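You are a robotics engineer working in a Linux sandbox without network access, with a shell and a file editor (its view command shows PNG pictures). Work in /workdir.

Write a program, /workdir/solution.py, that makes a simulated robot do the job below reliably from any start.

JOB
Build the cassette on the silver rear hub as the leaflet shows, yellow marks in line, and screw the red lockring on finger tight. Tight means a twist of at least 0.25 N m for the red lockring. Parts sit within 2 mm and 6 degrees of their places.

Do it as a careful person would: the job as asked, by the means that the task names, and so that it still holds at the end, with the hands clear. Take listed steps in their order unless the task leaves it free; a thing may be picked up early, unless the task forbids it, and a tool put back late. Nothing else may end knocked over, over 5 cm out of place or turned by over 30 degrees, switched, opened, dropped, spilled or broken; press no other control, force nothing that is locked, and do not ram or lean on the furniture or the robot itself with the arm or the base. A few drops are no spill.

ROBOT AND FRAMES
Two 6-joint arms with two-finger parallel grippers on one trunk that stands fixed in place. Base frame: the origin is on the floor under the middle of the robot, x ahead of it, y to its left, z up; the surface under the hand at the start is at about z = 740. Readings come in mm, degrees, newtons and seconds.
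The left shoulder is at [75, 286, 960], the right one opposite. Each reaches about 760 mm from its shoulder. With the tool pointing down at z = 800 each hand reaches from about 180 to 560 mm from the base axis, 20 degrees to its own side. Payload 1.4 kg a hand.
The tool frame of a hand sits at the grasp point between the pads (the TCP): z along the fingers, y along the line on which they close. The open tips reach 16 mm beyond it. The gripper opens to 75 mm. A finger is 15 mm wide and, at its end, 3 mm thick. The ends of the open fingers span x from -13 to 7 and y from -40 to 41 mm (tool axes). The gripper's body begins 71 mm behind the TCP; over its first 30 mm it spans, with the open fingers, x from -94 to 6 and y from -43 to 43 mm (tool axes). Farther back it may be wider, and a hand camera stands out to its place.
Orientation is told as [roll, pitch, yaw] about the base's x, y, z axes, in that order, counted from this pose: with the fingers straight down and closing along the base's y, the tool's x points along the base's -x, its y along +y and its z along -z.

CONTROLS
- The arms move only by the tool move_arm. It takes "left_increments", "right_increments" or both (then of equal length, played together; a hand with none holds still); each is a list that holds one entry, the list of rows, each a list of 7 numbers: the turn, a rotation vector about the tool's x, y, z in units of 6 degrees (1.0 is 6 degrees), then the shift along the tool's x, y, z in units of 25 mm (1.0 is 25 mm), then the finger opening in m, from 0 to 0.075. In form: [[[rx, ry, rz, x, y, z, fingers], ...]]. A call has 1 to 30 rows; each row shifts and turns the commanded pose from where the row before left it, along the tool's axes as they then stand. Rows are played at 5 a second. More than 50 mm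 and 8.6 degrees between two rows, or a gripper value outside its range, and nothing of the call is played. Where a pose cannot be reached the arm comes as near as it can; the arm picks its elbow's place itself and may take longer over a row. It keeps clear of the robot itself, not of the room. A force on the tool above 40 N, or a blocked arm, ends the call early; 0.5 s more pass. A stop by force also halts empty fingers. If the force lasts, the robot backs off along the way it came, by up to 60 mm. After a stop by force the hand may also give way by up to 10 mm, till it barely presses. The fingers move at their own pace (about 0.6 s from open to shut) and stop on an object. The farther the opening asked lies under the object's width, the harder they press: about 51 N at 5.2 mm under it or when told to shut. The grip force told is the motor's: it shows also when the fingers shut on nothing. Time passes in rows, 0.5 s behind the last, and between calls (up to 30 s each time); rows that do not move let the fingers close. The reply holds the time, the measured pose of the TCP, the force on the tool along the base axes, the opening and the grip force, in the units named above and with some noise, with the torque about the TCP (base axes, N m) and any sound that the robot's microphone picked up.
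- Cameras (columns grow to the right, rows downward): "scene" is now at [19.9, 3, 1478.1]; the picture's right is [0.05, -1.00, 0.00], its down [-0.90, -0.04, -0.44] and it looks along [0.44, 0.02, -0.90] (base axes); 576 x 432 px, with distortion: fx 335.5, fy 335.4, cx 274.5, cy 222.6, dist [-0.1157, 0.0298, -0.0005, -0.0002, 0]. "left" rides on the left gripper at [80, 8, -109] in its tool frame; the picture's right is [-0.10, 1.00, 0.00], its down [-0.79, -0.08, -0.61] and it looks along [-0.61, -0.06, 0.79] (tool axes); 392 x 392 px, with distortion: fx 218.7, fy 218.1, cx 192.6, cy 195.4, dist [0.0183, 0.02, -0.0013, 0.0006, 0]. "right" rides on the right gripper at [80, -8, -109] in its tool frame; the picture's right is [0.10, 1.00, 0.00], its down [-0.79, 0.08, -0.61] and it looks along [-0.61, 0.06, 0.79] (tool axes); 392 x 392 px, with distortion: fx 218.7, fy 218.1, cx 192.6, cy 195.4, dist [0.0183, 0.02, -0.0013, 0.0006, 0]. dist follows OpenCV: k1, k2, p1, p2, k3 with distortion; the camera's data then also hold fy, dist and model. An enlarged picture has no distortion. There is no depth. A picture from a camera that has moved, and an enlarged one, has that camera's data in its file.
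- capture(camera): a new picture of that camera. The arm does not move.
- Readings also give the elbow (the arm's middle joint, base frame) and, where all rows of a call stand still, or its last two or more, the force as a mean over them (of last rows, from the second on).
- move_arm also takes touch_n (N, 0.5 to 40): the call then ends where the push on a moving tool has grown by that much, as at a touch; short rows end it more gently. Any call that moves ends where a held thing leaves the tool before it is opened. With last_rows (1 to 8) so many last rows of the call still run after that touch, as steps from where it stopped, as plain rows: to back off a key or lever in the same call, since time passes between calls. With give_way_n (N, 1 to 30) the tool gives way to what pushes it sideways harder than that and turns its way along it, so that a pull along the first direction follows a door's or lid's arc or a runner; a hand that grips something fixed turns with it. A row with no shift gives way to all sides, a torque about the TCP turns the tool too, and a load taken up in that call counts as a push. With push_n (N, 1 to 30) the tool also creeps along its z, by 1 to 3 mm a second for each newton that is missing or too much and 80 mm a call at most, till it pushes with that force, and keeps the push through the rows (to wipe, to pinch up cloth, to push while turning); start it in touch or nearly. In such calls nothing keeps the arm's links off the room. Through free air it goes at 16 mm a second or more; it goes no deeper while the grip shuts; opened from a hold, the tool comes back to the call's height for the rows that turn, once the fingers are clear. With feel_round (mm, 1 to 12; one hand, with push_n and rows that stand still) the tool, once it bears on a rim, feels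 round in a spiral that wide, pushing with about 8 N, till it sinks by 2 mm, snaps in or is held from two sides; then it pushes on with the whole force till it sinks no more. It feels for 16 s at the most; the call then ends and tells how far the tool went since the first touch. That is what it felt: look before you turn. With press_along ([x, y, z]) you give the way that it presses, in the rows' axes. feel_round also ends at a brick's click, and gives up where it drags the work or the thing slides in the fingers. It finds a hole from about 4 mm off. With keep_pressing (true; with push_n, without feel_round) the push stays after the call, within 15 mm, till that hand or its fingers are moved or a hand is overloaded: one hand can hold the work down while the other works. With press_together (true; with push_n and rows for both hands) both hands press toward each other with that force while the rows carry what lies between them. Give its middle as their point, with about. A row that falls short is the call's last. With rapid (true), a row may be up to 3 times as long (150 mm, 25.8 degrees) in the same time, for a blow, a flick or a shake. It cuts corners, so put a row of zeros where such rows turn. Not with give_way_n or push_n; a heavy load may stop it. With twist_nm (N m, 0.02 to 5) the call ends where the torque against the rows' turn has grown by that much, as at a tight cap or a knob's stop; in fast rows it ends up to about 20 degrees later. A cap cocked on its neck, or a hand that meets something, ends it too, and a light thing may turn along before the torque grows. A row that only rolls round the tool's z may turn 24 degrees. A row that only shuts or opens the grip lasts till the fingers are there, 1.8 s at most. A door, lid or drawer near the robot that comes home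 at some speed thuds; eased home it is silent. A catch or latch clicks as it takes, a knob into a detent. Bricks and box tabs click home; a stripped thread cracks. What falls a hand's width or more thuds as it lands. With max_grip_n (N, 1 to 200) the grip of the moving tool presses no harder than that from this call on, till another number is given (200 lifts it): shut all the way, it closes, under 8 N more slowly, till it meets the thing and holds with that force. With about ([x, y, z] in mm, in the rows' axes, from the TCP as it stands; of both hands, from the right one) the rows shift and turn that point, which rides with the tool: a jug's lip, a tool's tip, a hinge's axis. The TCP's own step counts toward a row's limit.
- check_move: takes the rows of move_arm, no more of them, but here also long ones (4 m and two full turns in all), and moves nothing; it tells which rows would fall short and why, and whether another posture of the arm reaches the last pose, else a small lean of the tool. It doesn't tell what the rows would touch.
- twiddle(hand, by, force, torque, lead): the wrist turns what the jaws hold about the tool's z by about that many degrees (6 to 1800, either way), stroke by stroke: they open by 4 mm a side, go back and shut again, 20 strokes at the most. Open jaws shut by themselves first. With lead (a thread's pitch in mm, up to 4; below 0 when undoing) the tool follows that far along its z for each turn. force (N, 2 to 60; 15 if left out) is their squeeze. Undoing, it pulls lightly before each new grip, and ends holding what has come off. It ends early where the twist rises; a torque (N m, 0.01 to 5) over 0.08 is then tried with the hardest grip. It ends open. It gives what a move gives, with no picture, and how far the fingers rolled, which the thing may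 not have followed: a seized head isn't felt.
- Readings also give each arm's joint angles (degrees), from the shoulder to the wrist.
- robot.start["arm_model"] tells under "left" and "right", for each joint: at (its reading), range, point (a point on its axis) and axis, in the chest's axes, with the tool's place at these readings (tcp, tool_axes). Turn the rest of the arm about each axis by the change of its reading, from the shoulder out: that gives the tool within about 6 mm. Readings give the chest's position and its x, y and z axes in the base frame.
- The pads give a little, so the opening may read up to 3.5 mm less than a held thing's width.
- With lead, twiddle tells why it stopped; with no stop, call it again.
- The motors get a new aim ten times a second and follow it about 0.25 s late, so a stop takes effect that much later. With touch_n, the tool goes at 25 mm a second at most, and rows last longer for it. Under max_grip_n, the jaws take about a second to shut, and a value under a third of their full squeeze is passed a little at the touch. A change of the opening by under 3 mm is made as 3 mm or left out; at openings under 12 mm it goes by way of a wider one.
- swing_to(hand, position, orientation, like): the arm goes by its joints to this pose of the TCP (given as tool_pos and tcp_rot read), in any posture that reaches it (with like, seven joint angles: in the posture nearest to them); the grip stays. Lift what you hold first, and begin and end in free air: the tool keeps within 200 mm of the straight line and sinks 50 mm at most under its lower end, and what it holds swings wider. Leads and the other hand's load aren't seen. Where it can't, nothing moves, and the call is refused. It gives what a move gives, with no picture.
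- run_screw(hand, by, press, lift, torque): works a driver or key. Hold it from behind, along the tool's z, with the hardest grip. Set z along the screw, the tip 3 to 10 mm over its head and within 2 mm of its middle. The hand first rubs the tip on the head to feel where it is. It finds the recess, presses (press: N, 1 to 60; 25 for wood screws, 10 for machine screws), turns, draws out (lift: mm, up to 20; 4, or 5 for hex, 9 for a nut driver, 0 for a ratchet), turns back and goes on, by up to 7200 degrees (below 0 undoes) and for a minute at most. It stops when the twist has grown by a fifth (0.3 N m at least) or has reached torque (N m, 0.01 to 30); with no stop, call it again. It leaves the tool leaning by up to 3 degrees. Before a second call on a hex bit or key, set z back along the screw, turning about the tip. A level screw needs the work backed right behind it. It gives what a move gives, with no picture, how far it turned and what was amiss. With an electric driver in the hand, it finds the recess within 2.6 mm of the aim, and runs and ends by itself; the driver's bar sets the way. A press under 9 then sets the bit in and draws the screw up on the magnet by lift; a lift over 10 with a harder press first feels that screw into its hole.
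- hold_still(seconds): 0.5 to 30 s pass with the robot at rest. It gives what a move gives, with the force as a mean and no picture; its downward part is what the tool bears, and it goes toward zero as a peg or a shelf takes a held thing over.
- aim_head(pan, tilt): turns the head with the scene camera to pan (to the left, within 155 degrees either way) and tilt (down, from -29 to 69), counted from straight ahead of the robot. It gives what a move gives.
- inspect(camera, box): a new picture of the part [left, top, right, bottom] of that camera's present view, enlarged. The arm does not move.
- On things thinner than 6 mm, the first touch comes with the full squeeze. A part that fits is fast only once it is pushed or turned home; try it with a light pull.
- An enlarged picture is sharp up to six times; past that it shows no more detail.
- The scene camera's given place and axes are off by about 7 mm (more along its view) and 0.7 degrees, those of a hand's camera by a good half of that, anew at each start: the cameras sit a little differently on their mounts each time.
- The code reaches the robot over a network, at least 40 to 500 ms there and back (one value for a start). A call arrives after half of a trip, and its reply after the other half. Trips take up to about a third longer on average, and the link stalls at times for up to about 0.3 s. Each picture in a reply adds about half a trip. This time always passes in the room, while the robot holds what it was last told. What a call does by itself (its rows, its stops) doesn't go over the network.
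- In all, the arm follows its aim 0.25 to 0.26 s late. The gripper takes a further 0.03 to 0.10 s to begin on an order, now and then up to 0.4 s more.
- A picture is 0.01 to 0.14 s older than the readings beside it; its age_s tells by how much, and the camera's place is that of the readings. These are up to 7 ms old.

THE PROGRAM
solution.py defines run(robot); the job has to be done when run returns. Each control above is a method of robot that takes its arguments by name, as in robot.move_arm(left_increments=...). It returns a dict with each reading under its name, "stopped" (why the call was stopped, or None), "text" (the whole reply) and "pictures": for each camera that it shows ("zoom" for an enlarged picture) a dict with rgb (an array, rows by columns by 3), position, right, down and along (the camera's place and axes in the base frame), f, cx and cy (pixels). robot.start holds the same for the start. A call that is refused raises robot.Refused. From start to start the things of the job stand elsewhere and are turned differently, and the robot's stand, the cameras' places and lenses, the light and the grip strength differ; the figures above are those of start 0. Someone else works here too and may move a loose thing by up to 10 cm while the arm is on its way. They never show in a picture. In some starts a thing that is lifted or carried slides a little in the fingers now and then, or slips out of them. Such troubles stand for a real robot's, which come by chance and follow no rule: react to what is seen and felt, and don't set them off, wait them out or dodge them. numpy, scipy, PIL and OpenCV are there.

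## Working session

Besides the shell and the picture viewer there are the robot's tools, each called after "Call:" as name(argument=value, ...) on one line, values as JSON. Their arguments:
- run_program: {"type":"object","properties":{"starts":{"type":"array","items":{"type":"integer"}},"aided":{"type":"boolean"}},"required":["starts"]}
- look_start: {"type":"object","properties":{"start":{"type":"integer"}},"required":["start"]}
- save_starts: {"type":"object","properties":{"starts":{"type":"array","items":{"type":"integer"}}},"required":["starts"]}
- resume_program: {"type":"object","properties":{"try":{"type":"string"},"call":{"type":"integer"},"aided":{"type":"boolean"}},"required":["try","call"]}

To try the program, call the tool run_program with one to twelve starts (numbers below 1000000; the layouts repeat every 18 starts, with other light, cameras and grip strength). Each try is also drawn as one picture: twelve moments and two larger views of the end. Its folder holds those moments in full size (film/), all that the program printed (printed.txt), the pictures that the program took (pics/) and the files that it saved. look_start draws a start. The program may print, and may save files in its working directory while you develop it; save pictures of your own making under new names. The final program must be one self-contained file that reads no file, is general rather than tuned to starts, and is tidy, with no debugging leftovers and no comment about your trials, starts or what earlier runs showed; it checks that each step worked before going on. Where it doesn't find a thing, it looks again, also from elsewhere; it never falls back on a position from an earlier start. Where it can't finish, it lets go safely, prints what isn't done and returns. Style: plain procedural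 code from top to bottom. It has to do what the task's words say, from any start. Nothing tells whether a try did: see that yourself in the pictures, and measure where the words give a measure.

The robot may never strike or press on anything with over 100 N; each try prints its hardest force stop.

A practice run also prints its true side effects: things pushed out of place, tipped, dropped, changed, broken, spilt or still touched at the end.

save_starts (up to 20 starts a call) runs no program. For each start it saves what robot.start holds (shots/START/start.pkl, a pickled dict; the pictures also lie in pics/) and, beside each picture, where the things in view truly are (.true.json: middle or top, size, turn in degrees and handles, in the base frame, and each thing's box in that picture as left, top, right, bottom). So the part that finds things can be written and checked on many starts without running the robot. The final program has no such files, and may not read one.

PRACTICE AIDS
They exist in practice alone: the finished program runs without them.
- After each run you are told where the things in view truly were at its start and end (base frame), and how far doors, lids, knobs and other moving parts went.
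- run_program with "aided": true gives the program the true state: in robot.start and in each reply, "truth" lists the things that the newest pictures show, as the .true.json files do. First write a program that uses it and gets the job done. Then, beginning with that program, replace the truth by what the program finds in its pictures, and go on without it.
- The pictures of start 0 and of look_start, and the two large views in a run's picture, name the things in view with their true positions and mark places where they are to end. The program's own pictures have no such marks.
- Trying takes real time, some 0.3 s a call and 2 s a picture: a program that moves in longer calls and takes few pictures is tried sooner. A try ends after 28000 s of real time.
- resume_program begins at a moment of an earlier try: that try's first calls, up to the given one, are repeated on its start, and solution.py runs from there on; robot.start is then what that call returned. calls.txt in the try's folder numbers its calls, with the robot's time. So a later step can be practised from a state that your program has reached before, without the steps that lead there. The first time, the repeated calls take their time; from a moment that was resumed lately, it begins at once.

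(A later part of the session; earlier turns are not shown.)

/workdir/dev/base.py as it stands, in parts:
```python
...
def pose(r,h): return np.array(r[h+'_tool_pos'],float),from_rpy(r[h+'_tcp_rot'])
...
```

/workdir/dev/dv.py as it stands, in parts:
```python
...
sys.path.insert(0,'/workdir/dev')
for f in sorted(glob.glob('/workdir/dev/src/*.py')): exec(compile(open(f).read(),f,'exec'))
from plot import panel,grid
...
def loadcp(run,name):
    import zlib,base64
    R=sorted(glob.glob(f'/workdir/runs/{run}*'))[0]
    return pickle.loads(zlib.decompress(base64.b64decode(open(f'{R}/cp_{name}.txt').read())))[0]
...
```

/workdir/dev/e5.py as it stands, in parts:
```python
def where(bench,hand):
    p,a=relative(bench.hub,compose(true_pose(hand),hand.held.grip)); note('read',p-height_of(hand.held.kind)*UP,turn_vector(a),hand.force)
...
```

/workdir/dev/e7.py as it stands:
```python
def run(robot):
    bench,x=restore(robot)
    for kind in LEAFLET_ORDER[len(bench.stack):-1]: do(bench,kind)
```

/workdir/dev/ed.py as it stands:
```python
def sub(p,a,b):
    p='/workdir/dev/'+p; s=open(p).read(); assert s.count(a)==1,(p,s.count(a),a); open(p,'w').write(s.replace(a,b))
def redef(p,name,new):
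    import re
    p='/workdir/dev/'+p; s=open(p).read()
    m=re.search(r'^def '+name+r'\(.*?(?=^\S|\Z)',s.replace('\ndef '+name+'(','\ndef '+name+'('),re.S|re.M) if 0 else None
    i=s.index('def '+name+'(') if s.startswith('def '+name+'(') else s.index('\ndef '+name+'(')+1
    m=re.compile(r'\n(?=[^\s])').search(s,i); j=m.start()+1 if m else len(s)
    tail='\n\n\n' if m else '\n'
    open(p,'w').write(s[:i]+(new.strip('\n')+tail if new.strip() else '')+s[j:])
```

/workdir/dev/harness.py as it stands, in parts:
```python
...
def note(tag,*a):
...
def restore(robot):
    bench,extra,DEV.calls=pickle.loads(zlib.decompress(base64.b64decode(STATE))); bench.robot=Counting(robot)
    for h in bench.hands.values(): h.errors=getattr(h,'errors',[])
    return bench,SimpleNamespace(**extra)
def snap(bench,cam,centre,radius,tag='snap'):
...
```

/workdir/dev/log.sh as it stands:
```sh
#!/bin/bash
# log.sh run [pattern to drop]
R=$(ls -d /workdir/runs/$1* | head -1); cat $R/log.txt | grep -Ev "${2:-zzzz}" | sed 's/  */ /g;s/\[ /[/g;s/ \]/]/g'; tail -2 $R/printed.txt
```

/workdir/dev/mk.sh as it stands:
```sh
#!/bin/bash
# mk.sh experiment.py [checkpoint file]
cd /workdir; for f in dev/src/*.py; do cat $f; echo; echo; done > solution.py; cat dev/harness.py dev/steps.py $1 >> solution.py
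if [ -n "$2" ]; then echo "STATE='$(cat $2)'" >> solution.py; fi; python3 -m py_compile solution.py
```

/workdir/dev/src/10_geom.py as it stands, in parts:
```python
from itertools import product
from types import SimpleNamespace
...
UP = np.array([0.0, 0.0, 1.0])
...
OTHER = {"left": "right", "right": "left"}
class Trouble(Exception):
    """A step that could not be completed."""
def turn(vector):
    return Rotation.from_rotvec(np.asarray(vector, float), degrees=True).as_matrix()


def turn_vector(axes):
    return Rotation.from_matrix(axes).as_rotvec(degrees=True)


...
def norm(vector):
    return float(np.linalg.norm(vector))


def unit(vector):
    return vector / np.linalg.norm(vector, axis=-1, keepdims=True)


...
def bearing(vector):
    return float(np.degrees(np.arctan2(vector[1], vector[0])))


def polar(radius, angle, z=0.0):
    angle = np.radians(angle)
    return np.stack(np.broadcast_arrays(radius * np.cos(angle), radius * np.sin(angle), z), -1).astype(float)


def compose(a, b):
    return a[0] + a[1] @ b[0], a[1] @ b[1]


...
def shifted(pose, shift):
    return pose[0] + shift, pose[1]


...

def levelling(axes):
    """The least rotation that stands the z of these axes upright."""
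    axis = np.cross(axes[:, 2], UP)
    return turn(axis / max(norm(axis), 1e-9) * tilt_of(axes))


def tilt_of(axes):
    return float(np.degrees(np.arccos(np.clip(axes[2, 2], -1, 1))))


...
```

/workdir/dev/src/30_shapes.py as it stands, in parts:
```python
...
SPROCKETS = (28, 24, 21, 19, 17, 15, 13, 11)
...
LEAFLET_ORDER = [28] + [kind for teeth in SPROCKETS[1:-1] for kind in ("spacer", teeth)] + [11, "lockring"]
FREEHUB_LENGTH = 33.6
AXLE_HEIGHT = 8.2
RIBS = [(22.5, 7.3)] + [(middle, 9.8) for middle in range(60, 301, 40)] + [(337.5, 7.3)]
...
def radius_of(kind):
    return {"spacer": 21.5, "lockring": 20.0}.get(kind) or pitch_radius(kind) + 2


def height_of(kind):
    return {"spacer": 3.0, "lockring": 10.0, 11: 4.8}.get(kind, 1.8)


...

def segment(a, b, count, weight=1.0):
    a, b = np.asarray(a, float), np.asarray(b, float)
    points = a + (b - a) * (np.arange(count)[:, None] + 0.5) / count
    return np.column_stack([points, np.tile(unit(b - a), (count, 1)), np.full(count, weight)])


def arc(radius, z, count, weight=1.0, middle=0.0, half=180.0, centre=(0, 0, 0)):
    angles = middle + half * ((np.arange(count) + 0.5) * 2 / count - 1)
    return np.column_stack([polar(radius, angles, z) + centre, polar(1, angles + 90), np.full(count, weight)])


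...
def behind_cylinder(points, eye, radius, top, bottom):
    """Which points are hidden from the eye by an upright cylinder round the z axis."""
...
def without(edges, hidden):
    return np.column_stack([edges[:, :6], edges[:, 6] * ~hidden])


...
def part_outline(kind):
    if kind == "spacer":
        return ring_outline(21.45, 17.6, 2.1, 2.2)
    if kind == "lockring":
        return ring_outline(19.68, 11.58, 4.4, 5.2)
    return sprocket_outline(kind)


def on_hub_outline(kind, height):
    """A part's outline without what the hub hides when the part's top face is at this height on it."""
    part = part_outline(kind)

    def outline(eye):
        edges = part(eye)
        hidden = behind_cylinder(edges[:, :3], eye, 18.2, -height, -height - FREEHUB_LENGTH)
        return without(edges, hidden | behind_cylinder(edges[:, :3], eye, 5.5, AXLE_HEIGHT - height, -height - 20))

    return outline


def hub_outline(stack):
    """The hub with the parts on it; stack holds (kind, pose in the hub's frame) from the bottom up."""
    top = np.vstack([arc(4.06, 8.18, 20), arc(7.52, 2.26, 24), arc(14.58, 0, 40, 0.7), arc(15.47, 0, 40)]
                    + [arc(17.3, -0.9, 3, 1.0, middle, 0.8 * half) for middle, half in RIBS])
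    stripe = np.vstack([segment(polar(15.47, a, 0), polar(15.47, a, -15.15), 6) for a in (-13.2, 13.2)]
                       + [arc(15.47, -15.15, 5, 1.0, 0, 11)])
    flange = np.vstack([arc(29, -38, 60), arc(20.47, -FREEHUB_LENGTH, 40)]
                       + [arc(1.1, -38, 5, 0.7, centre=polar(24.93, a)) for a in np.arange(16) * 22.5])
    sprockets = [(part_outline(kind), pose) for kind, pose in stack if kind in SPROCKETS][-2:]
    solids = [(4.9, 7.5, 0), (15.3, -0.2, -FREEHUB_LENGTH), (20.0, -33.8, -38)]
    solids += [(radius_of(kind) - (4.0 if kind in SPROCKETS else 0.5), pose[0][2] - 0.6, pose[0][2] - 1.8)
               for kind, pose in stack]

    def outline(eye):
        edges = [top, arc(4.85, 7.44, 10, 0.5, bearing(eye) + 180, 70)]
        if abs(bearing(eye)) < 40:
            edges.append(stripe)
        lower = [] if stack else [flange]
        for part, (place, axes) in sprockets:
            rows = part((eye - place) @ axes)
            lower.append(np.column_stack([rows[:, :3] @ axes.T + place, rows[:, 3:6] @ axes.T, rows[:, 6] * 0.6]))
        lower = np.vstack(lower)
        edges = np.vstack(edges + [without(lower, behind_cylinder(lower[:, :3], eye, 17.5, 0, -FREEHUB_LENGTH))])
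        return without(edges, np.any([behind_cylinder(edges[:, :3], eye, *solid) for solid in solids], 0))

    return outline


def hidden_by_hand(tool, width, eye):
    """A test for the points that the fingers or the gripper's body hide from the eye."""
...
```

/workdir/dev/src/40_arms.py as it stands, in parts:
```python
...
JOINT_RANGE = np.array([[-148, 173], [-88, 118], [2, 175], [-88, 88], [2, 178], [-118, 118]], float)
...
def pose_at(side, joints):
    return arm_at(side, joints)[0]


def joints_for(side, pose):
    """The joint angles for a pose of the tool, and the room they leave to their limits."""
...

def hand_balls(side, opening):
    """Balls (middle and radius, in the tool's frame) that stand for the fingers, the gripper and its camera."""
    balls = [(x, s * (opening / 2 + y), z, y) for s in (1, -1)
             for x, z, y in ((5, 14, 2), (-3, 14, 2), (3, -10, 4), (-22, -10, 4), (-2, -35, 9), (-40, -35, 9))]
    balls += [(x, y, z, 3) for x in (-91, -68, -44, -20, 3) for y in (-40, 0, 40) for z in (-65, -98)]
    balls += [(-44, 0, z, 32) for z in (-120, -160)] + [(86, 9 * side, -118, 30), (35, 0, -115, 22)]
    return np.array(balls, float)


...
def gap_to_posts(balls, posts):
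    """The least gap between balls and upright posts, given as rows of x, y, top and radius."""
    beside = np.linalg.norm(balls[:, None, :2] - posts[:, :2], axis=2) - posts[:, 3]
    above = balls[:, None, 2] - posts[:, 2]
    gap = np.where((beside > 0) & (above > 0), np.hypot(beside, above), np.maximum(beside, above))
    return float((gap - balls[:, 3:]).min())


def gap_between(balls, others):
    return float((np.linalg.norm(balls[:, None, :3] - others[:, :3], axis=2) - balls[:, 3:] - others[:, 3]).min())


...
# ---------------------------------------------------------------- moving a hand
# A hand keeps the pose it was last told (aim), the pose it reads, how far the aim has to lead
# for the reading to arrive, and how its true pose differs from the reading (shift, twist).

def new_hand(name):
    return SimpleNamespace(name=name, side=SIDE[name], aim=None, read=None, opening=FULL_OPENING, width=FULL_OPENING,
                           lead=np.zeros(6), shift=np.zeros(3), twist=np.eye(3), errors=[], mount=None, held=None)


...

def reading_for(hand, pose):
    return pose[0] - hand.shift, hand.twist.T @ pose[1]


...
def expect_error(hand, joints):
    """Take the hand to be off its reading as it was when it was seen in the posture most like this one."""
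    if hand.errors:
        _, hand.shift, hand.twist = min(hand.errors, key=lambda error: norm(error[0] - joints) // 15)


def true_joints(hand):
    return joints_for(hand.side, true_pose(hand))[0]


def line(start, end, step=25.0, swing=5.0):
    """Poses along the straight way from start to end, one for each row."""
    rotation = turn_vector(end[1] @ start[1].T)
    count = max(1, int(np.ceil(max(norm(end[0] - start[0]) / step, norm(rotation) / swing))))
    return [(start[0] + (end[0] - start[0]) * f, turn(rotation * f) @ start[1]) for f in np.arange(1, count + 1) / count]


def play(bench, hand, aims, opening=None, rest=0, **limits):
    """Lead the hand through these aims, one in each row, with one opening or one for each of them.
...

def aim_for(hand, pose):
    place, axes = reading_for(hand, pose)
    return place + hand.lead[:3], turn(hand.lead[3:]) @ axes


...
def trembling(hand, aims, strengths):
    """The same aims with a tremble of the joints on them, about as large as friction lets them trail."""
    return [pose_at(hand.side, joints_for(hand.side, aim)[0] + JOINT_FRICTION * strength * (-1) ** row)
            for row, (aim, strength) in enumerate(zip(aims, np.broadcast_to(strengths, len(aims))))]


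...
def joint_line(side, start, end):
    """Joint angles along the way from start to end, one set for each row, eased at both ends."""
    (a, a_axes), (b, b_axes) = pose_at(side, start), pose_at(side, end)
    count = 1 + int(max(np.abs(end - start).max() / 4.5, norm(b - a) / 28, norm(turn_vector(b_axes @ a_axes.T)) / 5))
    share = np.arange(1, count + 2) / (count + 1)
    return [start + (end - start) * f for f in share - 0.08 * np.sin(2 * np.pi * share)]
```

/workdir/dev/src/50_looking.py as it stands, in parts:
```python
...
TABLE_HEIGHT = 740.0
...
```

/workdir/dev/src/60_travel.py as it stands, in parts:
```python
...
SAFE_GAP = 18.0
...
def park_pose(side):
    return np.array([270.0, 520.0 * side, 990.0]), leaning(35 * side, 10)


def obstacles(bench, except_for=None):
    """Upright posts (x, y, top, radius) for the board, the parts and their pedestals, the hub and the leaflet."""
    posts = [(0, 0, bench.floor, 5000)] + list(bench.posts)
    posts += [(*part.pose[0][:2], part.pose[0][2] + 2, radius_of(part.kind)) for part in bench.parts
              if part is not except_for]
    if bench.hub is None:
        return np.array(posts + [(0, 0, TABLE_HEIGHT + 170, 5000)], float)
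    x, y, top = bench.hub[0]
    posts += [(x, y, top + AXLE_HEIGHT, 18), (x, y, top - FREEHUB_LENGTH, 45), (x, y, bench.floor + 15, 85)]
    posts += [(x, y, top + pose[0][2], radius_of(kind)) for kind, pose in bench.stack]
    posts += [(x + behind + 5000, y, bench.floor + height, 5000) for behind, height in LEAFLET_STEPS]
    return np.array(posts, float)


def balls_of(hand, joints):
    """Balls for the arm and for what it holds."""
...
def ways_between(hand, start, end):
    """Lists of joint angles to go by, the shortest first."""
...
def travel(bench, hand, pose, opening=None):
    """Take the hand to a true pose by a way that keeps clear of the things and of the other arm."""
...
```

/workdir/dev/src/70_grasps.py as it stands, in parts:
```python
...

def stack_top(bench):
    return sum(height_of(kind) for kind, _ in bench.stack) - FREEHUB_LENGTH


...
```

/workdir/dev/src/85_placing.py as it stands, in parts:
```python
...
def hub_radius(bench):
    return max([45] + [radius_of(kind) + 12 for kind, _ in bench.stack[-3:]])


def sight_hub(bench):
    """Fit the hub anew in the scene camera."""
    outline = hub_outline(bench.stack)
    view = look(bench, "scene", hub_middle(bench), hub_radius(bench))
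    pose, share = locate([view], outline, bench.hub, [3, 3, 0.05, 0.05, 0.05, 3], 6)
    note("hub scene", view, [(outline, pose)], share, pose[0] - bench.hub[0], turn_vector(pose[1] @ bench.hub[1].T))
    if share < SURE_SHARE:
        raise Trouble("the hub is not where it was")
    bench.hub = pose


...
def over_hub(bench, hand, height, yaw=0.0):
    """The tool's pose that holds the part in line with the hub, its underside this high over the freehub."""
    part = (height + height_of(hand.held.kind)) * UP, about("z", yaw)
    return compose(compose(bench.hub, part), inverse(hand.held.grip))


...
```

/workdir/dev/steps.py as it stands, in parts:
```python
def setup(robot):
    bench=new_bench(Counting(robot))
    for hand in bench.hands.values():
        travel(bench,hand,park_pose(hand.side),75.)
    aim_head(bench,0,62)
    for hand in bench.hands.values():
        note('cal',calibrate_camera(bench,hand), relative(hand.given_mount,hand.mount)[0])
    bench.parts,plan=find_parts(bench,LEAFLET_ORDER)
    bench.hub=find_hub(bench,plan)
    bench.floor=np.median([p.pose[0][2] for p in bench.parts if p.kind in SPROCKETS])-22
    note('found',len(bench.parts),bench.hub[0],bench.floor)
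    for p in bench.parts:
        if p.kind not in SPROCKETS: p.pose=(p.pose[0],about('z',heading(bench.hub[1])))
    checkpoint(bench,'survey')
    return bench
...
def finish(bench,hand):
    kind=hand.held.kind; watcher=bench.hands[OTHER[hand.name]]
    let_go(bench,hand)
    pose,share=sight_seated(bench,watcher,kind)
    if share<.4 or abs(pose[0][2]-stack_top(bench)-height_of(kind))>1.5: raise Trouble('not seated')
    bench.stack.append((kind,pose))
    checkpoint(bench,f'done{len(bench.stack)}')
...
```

View /workdir/pics/a.png

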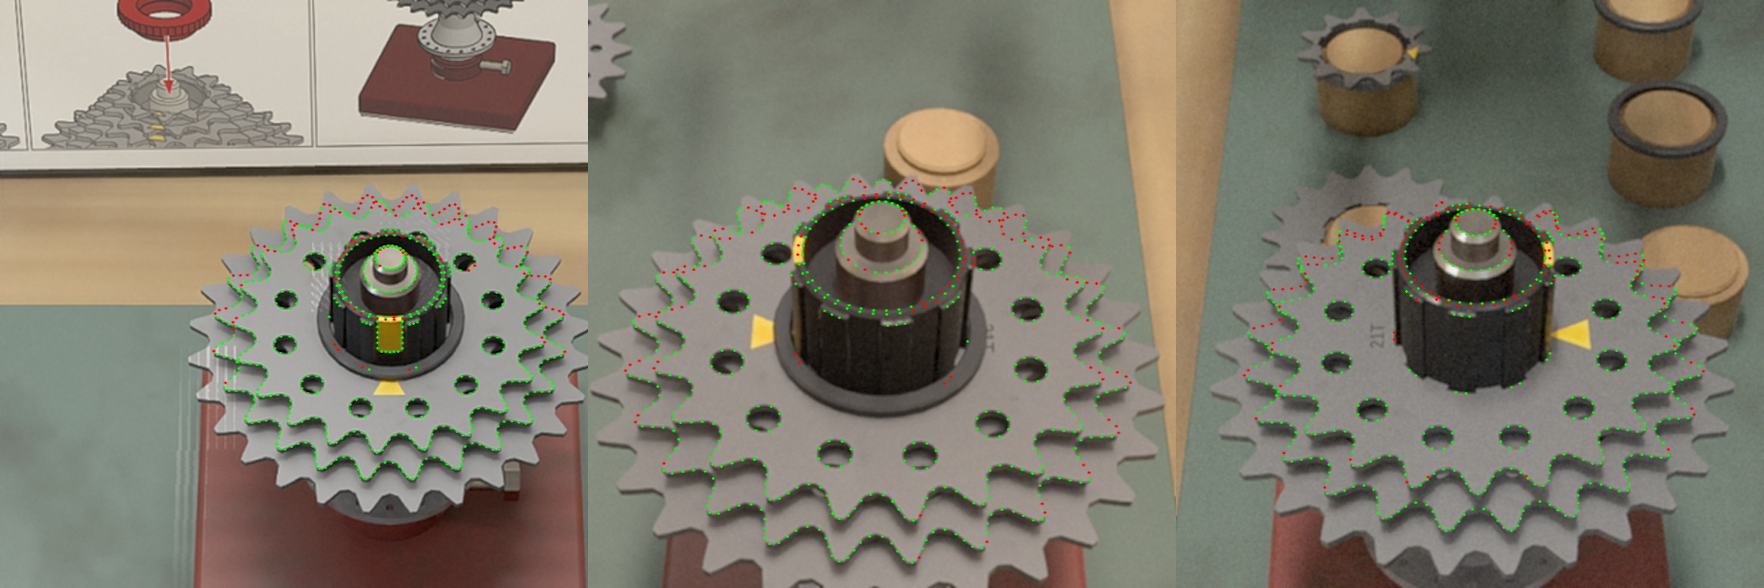

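```bash
cd /workdir; python3 - <<'EOF'
exec(open('/workdir/dev/ed.py').read())
import re,glob
sub('src/30_shapes.py','FREEHUB_LENGTH = 33.6','FREEHUB_LENGTH = 33.5')
sub('src/30_shapes.py','''def segment(''','''def stack_top(stack):
    """The height in the hub's frame that these parts reach on it."""
    return sum(height_of(kind) for kind in stack) - FREEHUB_LENGTH


def stack_levels(stack):
    return [(kind, stack_top(stack[:count + 1])) for count, kind in enumerate(stack)]


def segment(''')
redef('src/30_shapes.py','hub_outline','''
def hub_outline(stack):
    """The hub with these parts on it."""
    top = np.vstack([arc(4.06, 8.18, 20), arc(7.52, 2.26, 24), arc(14.58, 0, 40, 0.7), arc(15.47, 0, 40)]
                    + [arc(17.3, -0.9, 3, 1.0, middle, 0.8 * half) for middle, half in RIBS])
    stripe = np.vstack([segment(polar(15.47, a, 0), polar(15.47, a, -15.15), 6) for a in (-13.2, 13.2)]
                       + [arc(15.47, -15.15, 5, 1.0, 0, 11)])
    flange = np.vstack([arc(29, -38, 60), arc(20.47, -33.6, 40)]
                       + [arc(1.1, -38, 5, 0.7, centre=polar(24.93, a)) for a in np.arange(16) * 22.5])
    sprockets = [(part_outline(kind), level) for kind, level in stack_levels(stack) if kind in SPROCKETS][-3:]
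    solids = [(4.9, 7.5, 0), (15.3, -0.2, -FREEHUB_LENGTH), (20.0, -33.8, -38)]
    solids += [(radius_of(kind) - (4.0 if kind in SPROCKETS else 0.5), level - 0.2, level - 1.8)
               for kind, level in stack_levels(stack)]

    def outline(eye):
        edges = [top, arc(4.85, 7.44, 10, 0.5, bearing(eye) + 180, 70)]
        if abs(bearing(eye)) < 40:
            edges.append(stripe)
        lower = [] if stack else [flange]
        for part, level in sprockets:
            rows = part(eye - level * UP)
            near = rows[:, :2] @ unit(eye[:2]) > -5
            lower.append(np.column_stack([rows[:, :3] + level * UP, rows[:, 3:6], rows[:, 6] * np.where(near, 0.6, 0.25)]))
        lower = np.vstack(lower)
        edges = np.vstack(edges + [without(lower, behind_cylinder(lower[:, :3], eye, 17.5, 0, -FREEHUB_LENGTH))])
        return without(edges, np.any([behind_cylinder(edges[:, :3], eye, *solid) for solid in solids], 0))

    return outline
''')
redef('src/70_grasps.py','stack_top','')
sub('src/60_travel.py','top + pose[0][2], radius_of(kind)) for kind, pose in bench.stack]','top + level, radius_of(kind)) for kind, level in stack_levels(bench.stack)]')
sub('src/85_placing.py','for kind, _ in bench.stack[-3:]]','for kind in bench.stack[-4:]]')
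sub('src/85_placing.py','[3, 3, 0.05, 0.05, 0.05, 3], 6)','[3, 3, 3, 0.3, 0.3, 3], 6)')
redef('src/40_arms.py','aim_for','')
redef('src/40_arms.py','settle','''
def settle(bench, hand, pose, step=8.0, trust=0.6):
    """Move to a true pose and shake the joints' friction out there. The reading then tells where the aim lies."""
    way = line(hand.aim, reading_for(hand, pose), step, 3.0)
    aims = trembling(hand, way + way[-1:] * 11, np.r_[np.full(len(way) - 1, 1.8), np.linspace(1.8, 0.6, 12)])
    stopped = play(bench, hand, aims + way[-1:])
    if stopped:
        raise Trouble(f"the {hand.name} hand was stopped: {stopped}")
    note("settled", hand.read[0] - hand.aim[0], turn_vector(hand.read[1] @ hand.aim[1].T))
    hand.aim = between(hand.aim, hand.read, trust)
''')
redef('src/40_arms.py','line','''
def line(start, end, step=25.0, swing=5.0):
    """Poses along the straight way from start to end, one for each row."""
    count = max(1, int(np.ceil(max(norm(end[0] - start[0]) / step, norm(turn_vector(end[1] @ start[1].T)) / swing))))
    return [between(start, end, share) for share in np.arange(1, count + 1) / count]
''')
sub('src/10_geom.py','def levelling(','''def between(a, b, share):
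    return a[0] + (b[0] - a[0]) * share, turn(turn_vector(b[1] @ a[1].T) * share) @ a[1]


def levelling(''')
sub('src/40_arms.py','lead=np.zeros(6), ','')
sub('src/40_arms.py','''# A hand keeps the pose it was last told (aim), the pose it reads, how far the aim has to lead
# for the reading to arrive, and how its true pose differs from the reading (shift, twist).''','''# A hand keeps the pose it was last told (aim), the pose it reads, and how its true pose
# differs from the reading (shift, twist).''')
for f in glob.glob('/workdir/dev/src/*.py')+['/workdir/dev/steps.py']:
    s=open(f).read(); s=s.replace('aim_for(','reading_for(').replace('stack_top(bench)','stack_top(bench.stack)'); open(f,'w').write(s)
sub('steps.py','bench.stack.append((kind,pose))','bench.stack.append(kind)')
sub('steps.py',"        travel(bench,hand,park_pose(hand.side),75.)\n","        travel(bench,hand,park_pose(hand.side),75.); settle(bench,hand,park_pose(hand.side),trust=1)\n")
sub('harness.py',"    return bench,Simple","    bench.stack=[k[0] if isinstance(k,tuple) else k for k in bench.stack]\n    return bench,Simple")
EOF
dev/mk.sh dev/e7.py runs/017_start1/cp_done6.txt
```

```text
(no output)
```

Call:
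resume_program(try="017_start1", call=273)

```text
start 1: the program crashed; ended at 479 s after 21 calls; force stops 0; side effects: cog is still touched; picture: runs/018_start1/film.png
truly, at the start (base frame, mm): twenty-eight-tooth sprocket middle [500.0, 320.0, 770.0], turned -78.0 degrees; black spacer ring middle [325.0, -130.0, 772.0], turned -90.0 degrees; twenty-four-tooth sprocket middle [505.0, 165.0, 770.0], turned -105.0 degrees; black spacer ring middle [325.0, -205.0, 772.0], turned -90.0 degrees; twenty-one-tooth sprocket middle [340.0, 330.0, 770.0], turned -70.0 degrees; black spacer ring middle [325.0, -280.0, 772.0], turned -90.0 degrees; nineteen-tooth sprocket middle [355.0, 205.0, 770.0], turned -98.0 degrees; black spacer ring middle [410.0, -130.0, 772.0], turned -90.0 degrees; seventeen-tooth sprocket middle [515.0, -145.0, 770.0], turned -76.0 degrees; black spacer ring middle [410.0, -205.0, 772.0], turned -90.0 degrees; fifteen-tooth sprocket middle [340.0, 95.0, 770.0], turned -108.0 degrees; black spacer ring middle [410.0, -280.0, 772.0], turned -90.0 degrees; thirteen-tooth sprocket middle [520.0, -340.0, 770.0], turned -81.0 degrees; eleven-tooth sprocket middle [520.0, -248.0, 771.0], turned -102.0 degrees; red lockring middle [375.0, -355.0, 766.0], turned -90.0 degrees; cassette job board middle [425.0, -5.0, 756.0], turned -90.0 degrees
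truly, at the end (base frame, mm): twenty-eight-tooth sprocket middle [485.0, -5.0, 848.0], turned -90.0 degrees; black spacer ring middle [485.0, -4.0, 855.0], turned -89.0 degrees; twenty-four-tooth sprocket middle [485.0, -5.0, 853.0], turned -90.0 degrees; black spacer ring middle [325.0, -205.0, 772.0], turned -90.0 degrees; twenty-one-tooth sprocket middle [485.0, -5.0, 857.0], turned -90.0 degrees; black spacer ring middle [325.0, -280.0, 772.0], turned -90.0 degrees; nineteen-tooth sprocket middle [357.0, 202.0, 813.0], turned -98.0 degrees; black spacer ring middle [485.0, -5.0, 850.0], turned -90.0 degrees; seventeen-tooth sprocket middle [515.0, -145.0, 770.0], turned -76.0 degrees; black spacer ring middle [485.0, -5.0, 860.0], turned -89.0 degrees; fifteen-tooth sprocket middle [340.0, 95.0, 770.0], turned -108.0 degrees; black spacer ring middle [410.0, -280.0, 772.0], turned -90.0 degrees; thirteen-tooth sprocket middle [520.0, -340.0, 770.0], turned -81.0 degrees; eleven-tooth sprocket middle [520.0, -248.0, 771.0], turned -102.0 degrees; red lockring middle [375.0, -355.0, 766.0], turned -90.0 degrees; silver rear hub middle [485.0, -5.0, 819.0], turned -90.0 degrees
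Traceback (most recent call last):
  File "solution.py", line 1387, in run
    for kind in LEAFLET_ORDER[len(bench.stack):-1]: do(bench,kind)
                                                    ~~^^^^^^^^^^^^
  File "solution.py", line 1379, in do
    hand=fetch(bench,kind)
  File "solution.py", line 1366, in fetch
    travel(bench,hand,over_hub(bench,hand,30))
    ~~~~~~^^^^^^^^^^^^^^^^^^^^^^^^^^^^^^^^^^^^
  File "solution.py", line 962, in travel
    raise Trouble(f"there is no free way for the {hand.name} arm")
<run_path>.Trouble: there is no free way for the left arm
```

```bash
cd /workdir; dev/log.sh 018 'hub scene|CHECKPOINT (picked|hover)|mark 0.00 [1-9]|sight #' | head -260
```

```text
[273 0s] PART 19 left -91.95 68.00 [9.5 7.7 102.1]
[277 445s] hub hand #2 0.68 [-0.3 0.4 1.2] [0. -0.1 -0.1]
[278 445s] hub hand #3 0.71 [0.1 0. -0.1] [-0. -0. -0.]
[284 461s] settled [8.4 0.9 -3.2] [0.1 -0.2 -0.]
[285 461s] close_in [-8.4 -2.9 4.6] [-0. 0.1 0.]
[286 465s] settled [2.7 0.1 -0.9] [0. 0.2 0.1]
[287 465s] close_in [-2.6 -0.2 1.6] [0. -0.2 0.1]
[288 468s] settled [1.7 0.1 0.3] [-0.1 -0.1 -0.1]
[289 468s] close_in [-1.7 -1.2 -0.1] [0.1 0.1 0.1]
[290 472s] settled [1.4 0.3 0.1] [0.1 -0.1 0.1]
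[291 472s] close_in [-1.2 -1.3 0.2] [-0.1 -0. -0.]
[294 478s] picked 0.90 [0.9 1. -2.5]
    raise Trouble(f"there is no free way for the {hand.name} arm")
<run_path>.Trouble: there is no free way for the left arm
```

```bash
cd /workdir; cat > /tmp/t.py <<'EOF'
exec(open('dev/dv.py').read())
b=loadcp('018','picked7'); hand=b.hands['left']; other=b.hands['right']
pose=over_hub(b,hand,30); end=joints_for(1,pose)[0]; expect_error(hand,end); start=true_joints(hand)
print(start,end,joints_for(1,pose)[1],joints_for(1,reading_for(hand,pose)))
posts,oa=obstacles(b),balls_of(other,true_joints(other))
def gap(j):
    B=balls_of(hand,j); return gap_to_posts(B,posts),gap_between(B,oa)-10
print(gap(start),gap(end))
for way in ways_between(hand,start,end):
    steps=[j for a,c in zip(way,way[1:]) if np.abs(a-c).max()>.1 for j in joint_line(1,a,c)]
    aims=[reading_for(hand,pose_at(1,j)) for j in steps]
    print(len(way),round(min(joints_for(1,a)[1] for a in aims),1),np.min([gap(j) for j in steps],0),np.argmin([gap(j)[0] for j in steps]),len(steps))
EOF
python3 /tmp/t.py
```

```text
[-15.43  51.85  95.45  69.35  27.52 -38.45] [ 10.8   56.64  99.68 -65.5   16.65  89.82] 14.652786720850997 (array([ 11.13,  57.8 ,  96.19, -63.64,  16.57,  90.56]), np.float64(14.565110266104213))
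(34.02347777605371, 282.00714683979527) (16.41854657001693, 44.256724223667625)
2 14.6 [-26.24  44.26] 19 31
3 14.6 [-26.24  44.26] 19 31
3 14.6 [-23.54  42.33] 18 33
3 14.6 [-16.52  44.26] 26 34
3 14.6 [-9.28 42.66] 17 34
3 14.6 [-8.49 44.26] 26 35
3 14.6 [ 3.58 42.59] 15 35
3 11.4 [-22.1   44.26] 23 36
4 11.4 [-22.1   44.26] 23 36
3 14.6 [ 9.12 44.26] 26 37
5 11.4 [-8.64 44.26] 29 38
3 3.0 [-14.    44.26] 30 40
4 3.0 [-8.35 42.33] 28 41
5 3.0 [ 8.94 42.33] 30 43
3 -4.3 [-11.82  44.26] 32 42
4 -4.3 [15.4  42.66] 28 45
5 -4.3 [16.42 42.66] 45 46
3 -14.1 [-5.47 44.26] 37 48
4 -14.1 [16.42 42.59] 48 49
5 -14.1 [16.42 42.59] 50 51
5 11.4 [-5.68 44.26] 37 51
5 3.0 [-2.39 42.33] 39 55
5 -4.3 [ 4.54 42.66] 40 57
5 -14.1 [12.62 42.59] 42 59
```

```bash
cd /workdir; python3 - <<'EOF'
exec(open('/workdir/dev/ed.py').read())
redef('src/40_arms.py','joint_line','')
sub('src/40_arms.py','def hand_balls(','@cache\ndef hand_balls(')
sub('src/10_geom.py','from itertools import product','from functools import cache\nfrom itertools import product')
redef('src/60_travel.py','ways_between','''
def straight_way(side, postures):
    """Postures that lead the tool in straight lines through these ones."""
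    poses = [pose_at(side, joints) for joints in postures]
    between_them = [pose for a, b in zip(poses, poses[1:]) for pose in line(a, b, 20, 6)]
    return np.array(postures[:1] + [joints_for(side, pose)[0] for pose in between_them])


def paced(side, postures):
    """One posture for each row along the way through these ones, eased at both ends."""
    fine = np.vstack([postures[0]] + [np.linspace(a, b, 2 + int(np.abs(b - a).max() / 10))[1:]
                                      for a, b in zip(postures, postures[1:])])
    places = np.array([pose_at(side, joints)[0] for joints in fine])
    steps = np.maximum(np.abs(np.diff(fine, axis=0)).max(1) / 5, np.linalg.norm(np.diff(places, axis=0), axis=1) / 25)
    length = np.r_[0, np.cumsum(steps)]
    shares = np.linspace(0, 1, 3 + int(length[-1]))[1:]
    marks = length[-1] * (shares - 0.06 * np.sin(2 * np.pi * shares))
    return np.column_stack([np.interp(marks, length, angles) for angles in fine.T])


def ways_between(side, start, end):
    """Ways to go from one posture to another: the plain ones, shortest first, then more and more roundabout ones."""
    def raised(joints, lift):
        return joints_for(side, shifted(pose_at(side, joints), max(lift, 0) * UP))[0]

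    low, high = (pose_at(side, joints)[0][2] for joints in (start, end))
    stops = [[]] + [[raised((start + end) / 2, lift)] for lift in (40, 80, 130)]
    for height in TABLE_HEIGHT + np.array([130, 175, 220]):
        up, down = raised(start, height - low), raised(end, height - high)
        stops += [[up], [down], [up, down]]
    plain = [[start] + way + [end] for way in stops]
    yield from sorted([paced(side, straight_way(side, way)) for way in plain] + [paced(side, way) for way in plain], key=len)
    random = np.random.default_rng(0)
    for spread in np.linspace(15, 70, 10):
        ways = [[start, raised(start, random.uniform(0, 120)), (start + end) / 2 + random.uniform(-spread, spread, 6),
                 raised(end, random.uniform(0, 60)), end] for _ in range(30)]
        yield from sorted((paced(side, way) for way in ways), key=len)
''')
redef('src/60_travel.py','travel','''
def free_way(bench, hand, start, end):
    """Postures, one for each row, that keep the arm clear of the things and of the other arm."""
    other = bench.hands[OTHER[hand.name]]
    posts, other_arm = obstacles(bench), balls_of(other, true_joints(other))

    def gap(joints):
        balls = balls_of(hand, joints)
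        return min(gap_to_posts(balls, posts), gap_between(balls, other_arm) - 10)

    def reachable(joints):
        again, room = joints_for(hand.side, reading_for(hand, pose_at(hand.side, joints)))
        return room > 0.5 and (joints > JOINT_RANGE[:, 0]).all() and (joints < JOINT_RANGE[:, 1]).all()

    near_start, near_end = gap(start) - 3, gap(end) - 3
    for way in ways_between(hand.side, start, end):
        rows = np.arange(len(way))
        needed = np.minimum(SAFE_GAP, np.minimum(near_start + 1.5 * rows, near_end + 1.5 * rows[::-1]))
        if all(reachable(joints) and gap(joints) > least for joints, least in zip(way, needed)):
            return way
    raise Trouble(f"there is no free way for the {hand.name} arm")


def travel(bench, hand, pose, opening=None):
    """Take the hand to a true pose through free air."""
    hand.opening = hand.opening if opening is None else opening
    end = joints_for(hand.side, pose)[0]
    expect_error(hand, end)
    way = free_way(bench, hand, true_joints(hand), end)
    stopped = play(bench, hand, [reading_for(hand, pose_at(hand.side, joints)) for joints in way], rest=1)
    if stopped:
        raise Trouble(f"the {hand.name} arm was stopped on its way: {stopped}")
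''')
sub('src/60_travel.py','again, room = joints_for(hand.side, reading_for(hand, pose_at(hand.side, joints)))','room = joints_for(hand.side, reading_for(hand, pose_at(hand.side, joints)))[1]')
EOF
cat > /tmp/t.py <<'EOF'
exec(open('dev/dv.py').read())
b=loadcp('018','picked7'); hand=b.hands['left']; other=b.hands['right']
pose=over_hub(b,hand,30); end=joints_for(1,pose)[0]; expect_error(hand,end); start=true_joints(hand)
t=time.time(); way=free_way(b,hand,start,end); print(time.time()-t,len(way))
for j in way[::3]:
    p=compose(pose_at(1,j),hand.held.grip); print(j.round(0),p[0].round(0),round(tilt_of(p[1])),round(gap_to_posts(balls_of(hand,j),obstacles(b))))
EOF
python3 /tmp/t.py
```

```text
0.12197756767272949 31
[-14.  51.  95.  69.  25. -36.] [356. 196. 824.] 21 45
[ -9.  49.  94.  63.  19. -27.] [379. 162. 848.] 17 65
[ -5.  47.  95.  54.  15. -15.] [397. 133. 868.] 14 57
[-2. 44. 97. 39. 12.  0.] [412. 111. 883.] 12 41
[  0.  41. 101.  21.  10.  17.] [424.  93. 896.] 10 39
[  2.  40. 105.   1.  10.  35.] [434.  77. 908.] 8 32
[  4.  40. 107. -18.  10.  52.] [444.  61. 919.] 6 29
[  6.  42. 107. -35.  12.  67.] [456.  44. 931.] 5 40
[  9.  45. 105. -49.  14.  81.] [470.  23. 946.] 3 56
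[ 11.  49. 101. -59.  17.  90.] [483.   2. 951.] 1 62
[ 11.  57. 100. -65.  17.  90.] [483.   2. 905.] 1 16
```

```bash
cd /workdir; dev/mk.sh dev/e7.py runs/017_start1/cp_done6.txt
```

```text
(no output)
```

Call:
resume_program(try="017_start1", call=273)

```text
start 1: the program ran to its end; ended at 993 s after 354 calls; force stops 0; side effects: none; picture: runs/019_start1/film.png
truly, at the start (base frame, mm): twenty-eight-tooth sprocket middle [500.0, 320.0, 770.0], turned -78.0 degrees; black spacer ring middle [325.0, -130.0, 772.0], turned -90.0 degrees; twenty-four-tooth sprocket middle [505.0, 165.0, 770.0], turned -105.0 degrees; black spacer ring middle [325.0, -205.0, 772.0], turned -90.0 degrees; twenty-one-tooth sprocket middle [340.0, 330.0, 770.0], turned -70.0 degrees; black spacer ring middle [325.0, -280.0, 772.0], turned -90.0 degrees; nineteen-tooth sprocket middle [355.0, 205.0, 770.0], turned -98.0 degrees; black spacer ring middle [410.0, -130.0, 772.0], turned -90.0 degrees; seventeen-tooth sprocket middle [515.0, -145.0, 770.0], turned -76.0 degrees; black spacer ring middle [410.0, -205.0, 772.0], turned -90.0 degrees; fifteen-tooth sprocket middle [340.0, 95.0, 770.0], turned -108.0 degrees; black spacer ring middle [410.0, -280.0, 772.0], turned -90.0 degrees; thirteen-tooth sprocket middle [520.0, -340.0, 770.0], turned -81.0 degrees; eleven-tooth sprocket middle [520.0, -248.0, 771.0], turned -102.0 degrees; red lockring middle [375.0, -355.0, 766.0], turned -90.0 degrees; cassette job board middle [425.0, -5.0, 756.0], turned -90.0 degrees
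truly, at the end (base frame, mm): twenty-eight-tooth sprocket middle [485.0, -5.0, 848.0], turned -90.0 degrees; twenty-four-tooth sprocket middle [485.0, -4.0, 853.0], turned -90.0 degrees; black spacer ring middle [485.0, -5.0, 864.0], turned -90.0 degrees; twenty-one-tooth sprocket middle [485.0, -4.0, 857.0], turned -90.0 degrees; black spacer ring middle [485.0, -4.0, 873.0], turned -89.0 degrees; nineteen-tooth sprocket middle [485.0, -5.0, 862.0], turned -90.0 degrees; seventeen-tooth sprocket middle [485.0, -5.0, 867.0], turned -90.0 degrees; black spacer ring middle [485.0, -5.0, 860.0], turned -89.0 degrees; fifteen-tooth sprocket middle [485.0, -5.0, 871.0], turned -90.0 degrees; thirteen-tooth sprocket middle [485.0, -5.0, 876.0], turned -90.0 degrees; eleven-tooth sprocket middle [485.0, -5.0, 879.0], turned -90.0 degrees; red lockring middle [375.0, -355.0, 766.0], turned -90.0 degrees; silver rear hub middle [485.0, -5.0, 819.0], turned -90.0 degrees; cassette job board middle [425.0, -5.0, 756.0], turned -90.0 degrees; cassette leaflet middle [735.0, 24.0, 873.0], turned -89.0 degrees
```

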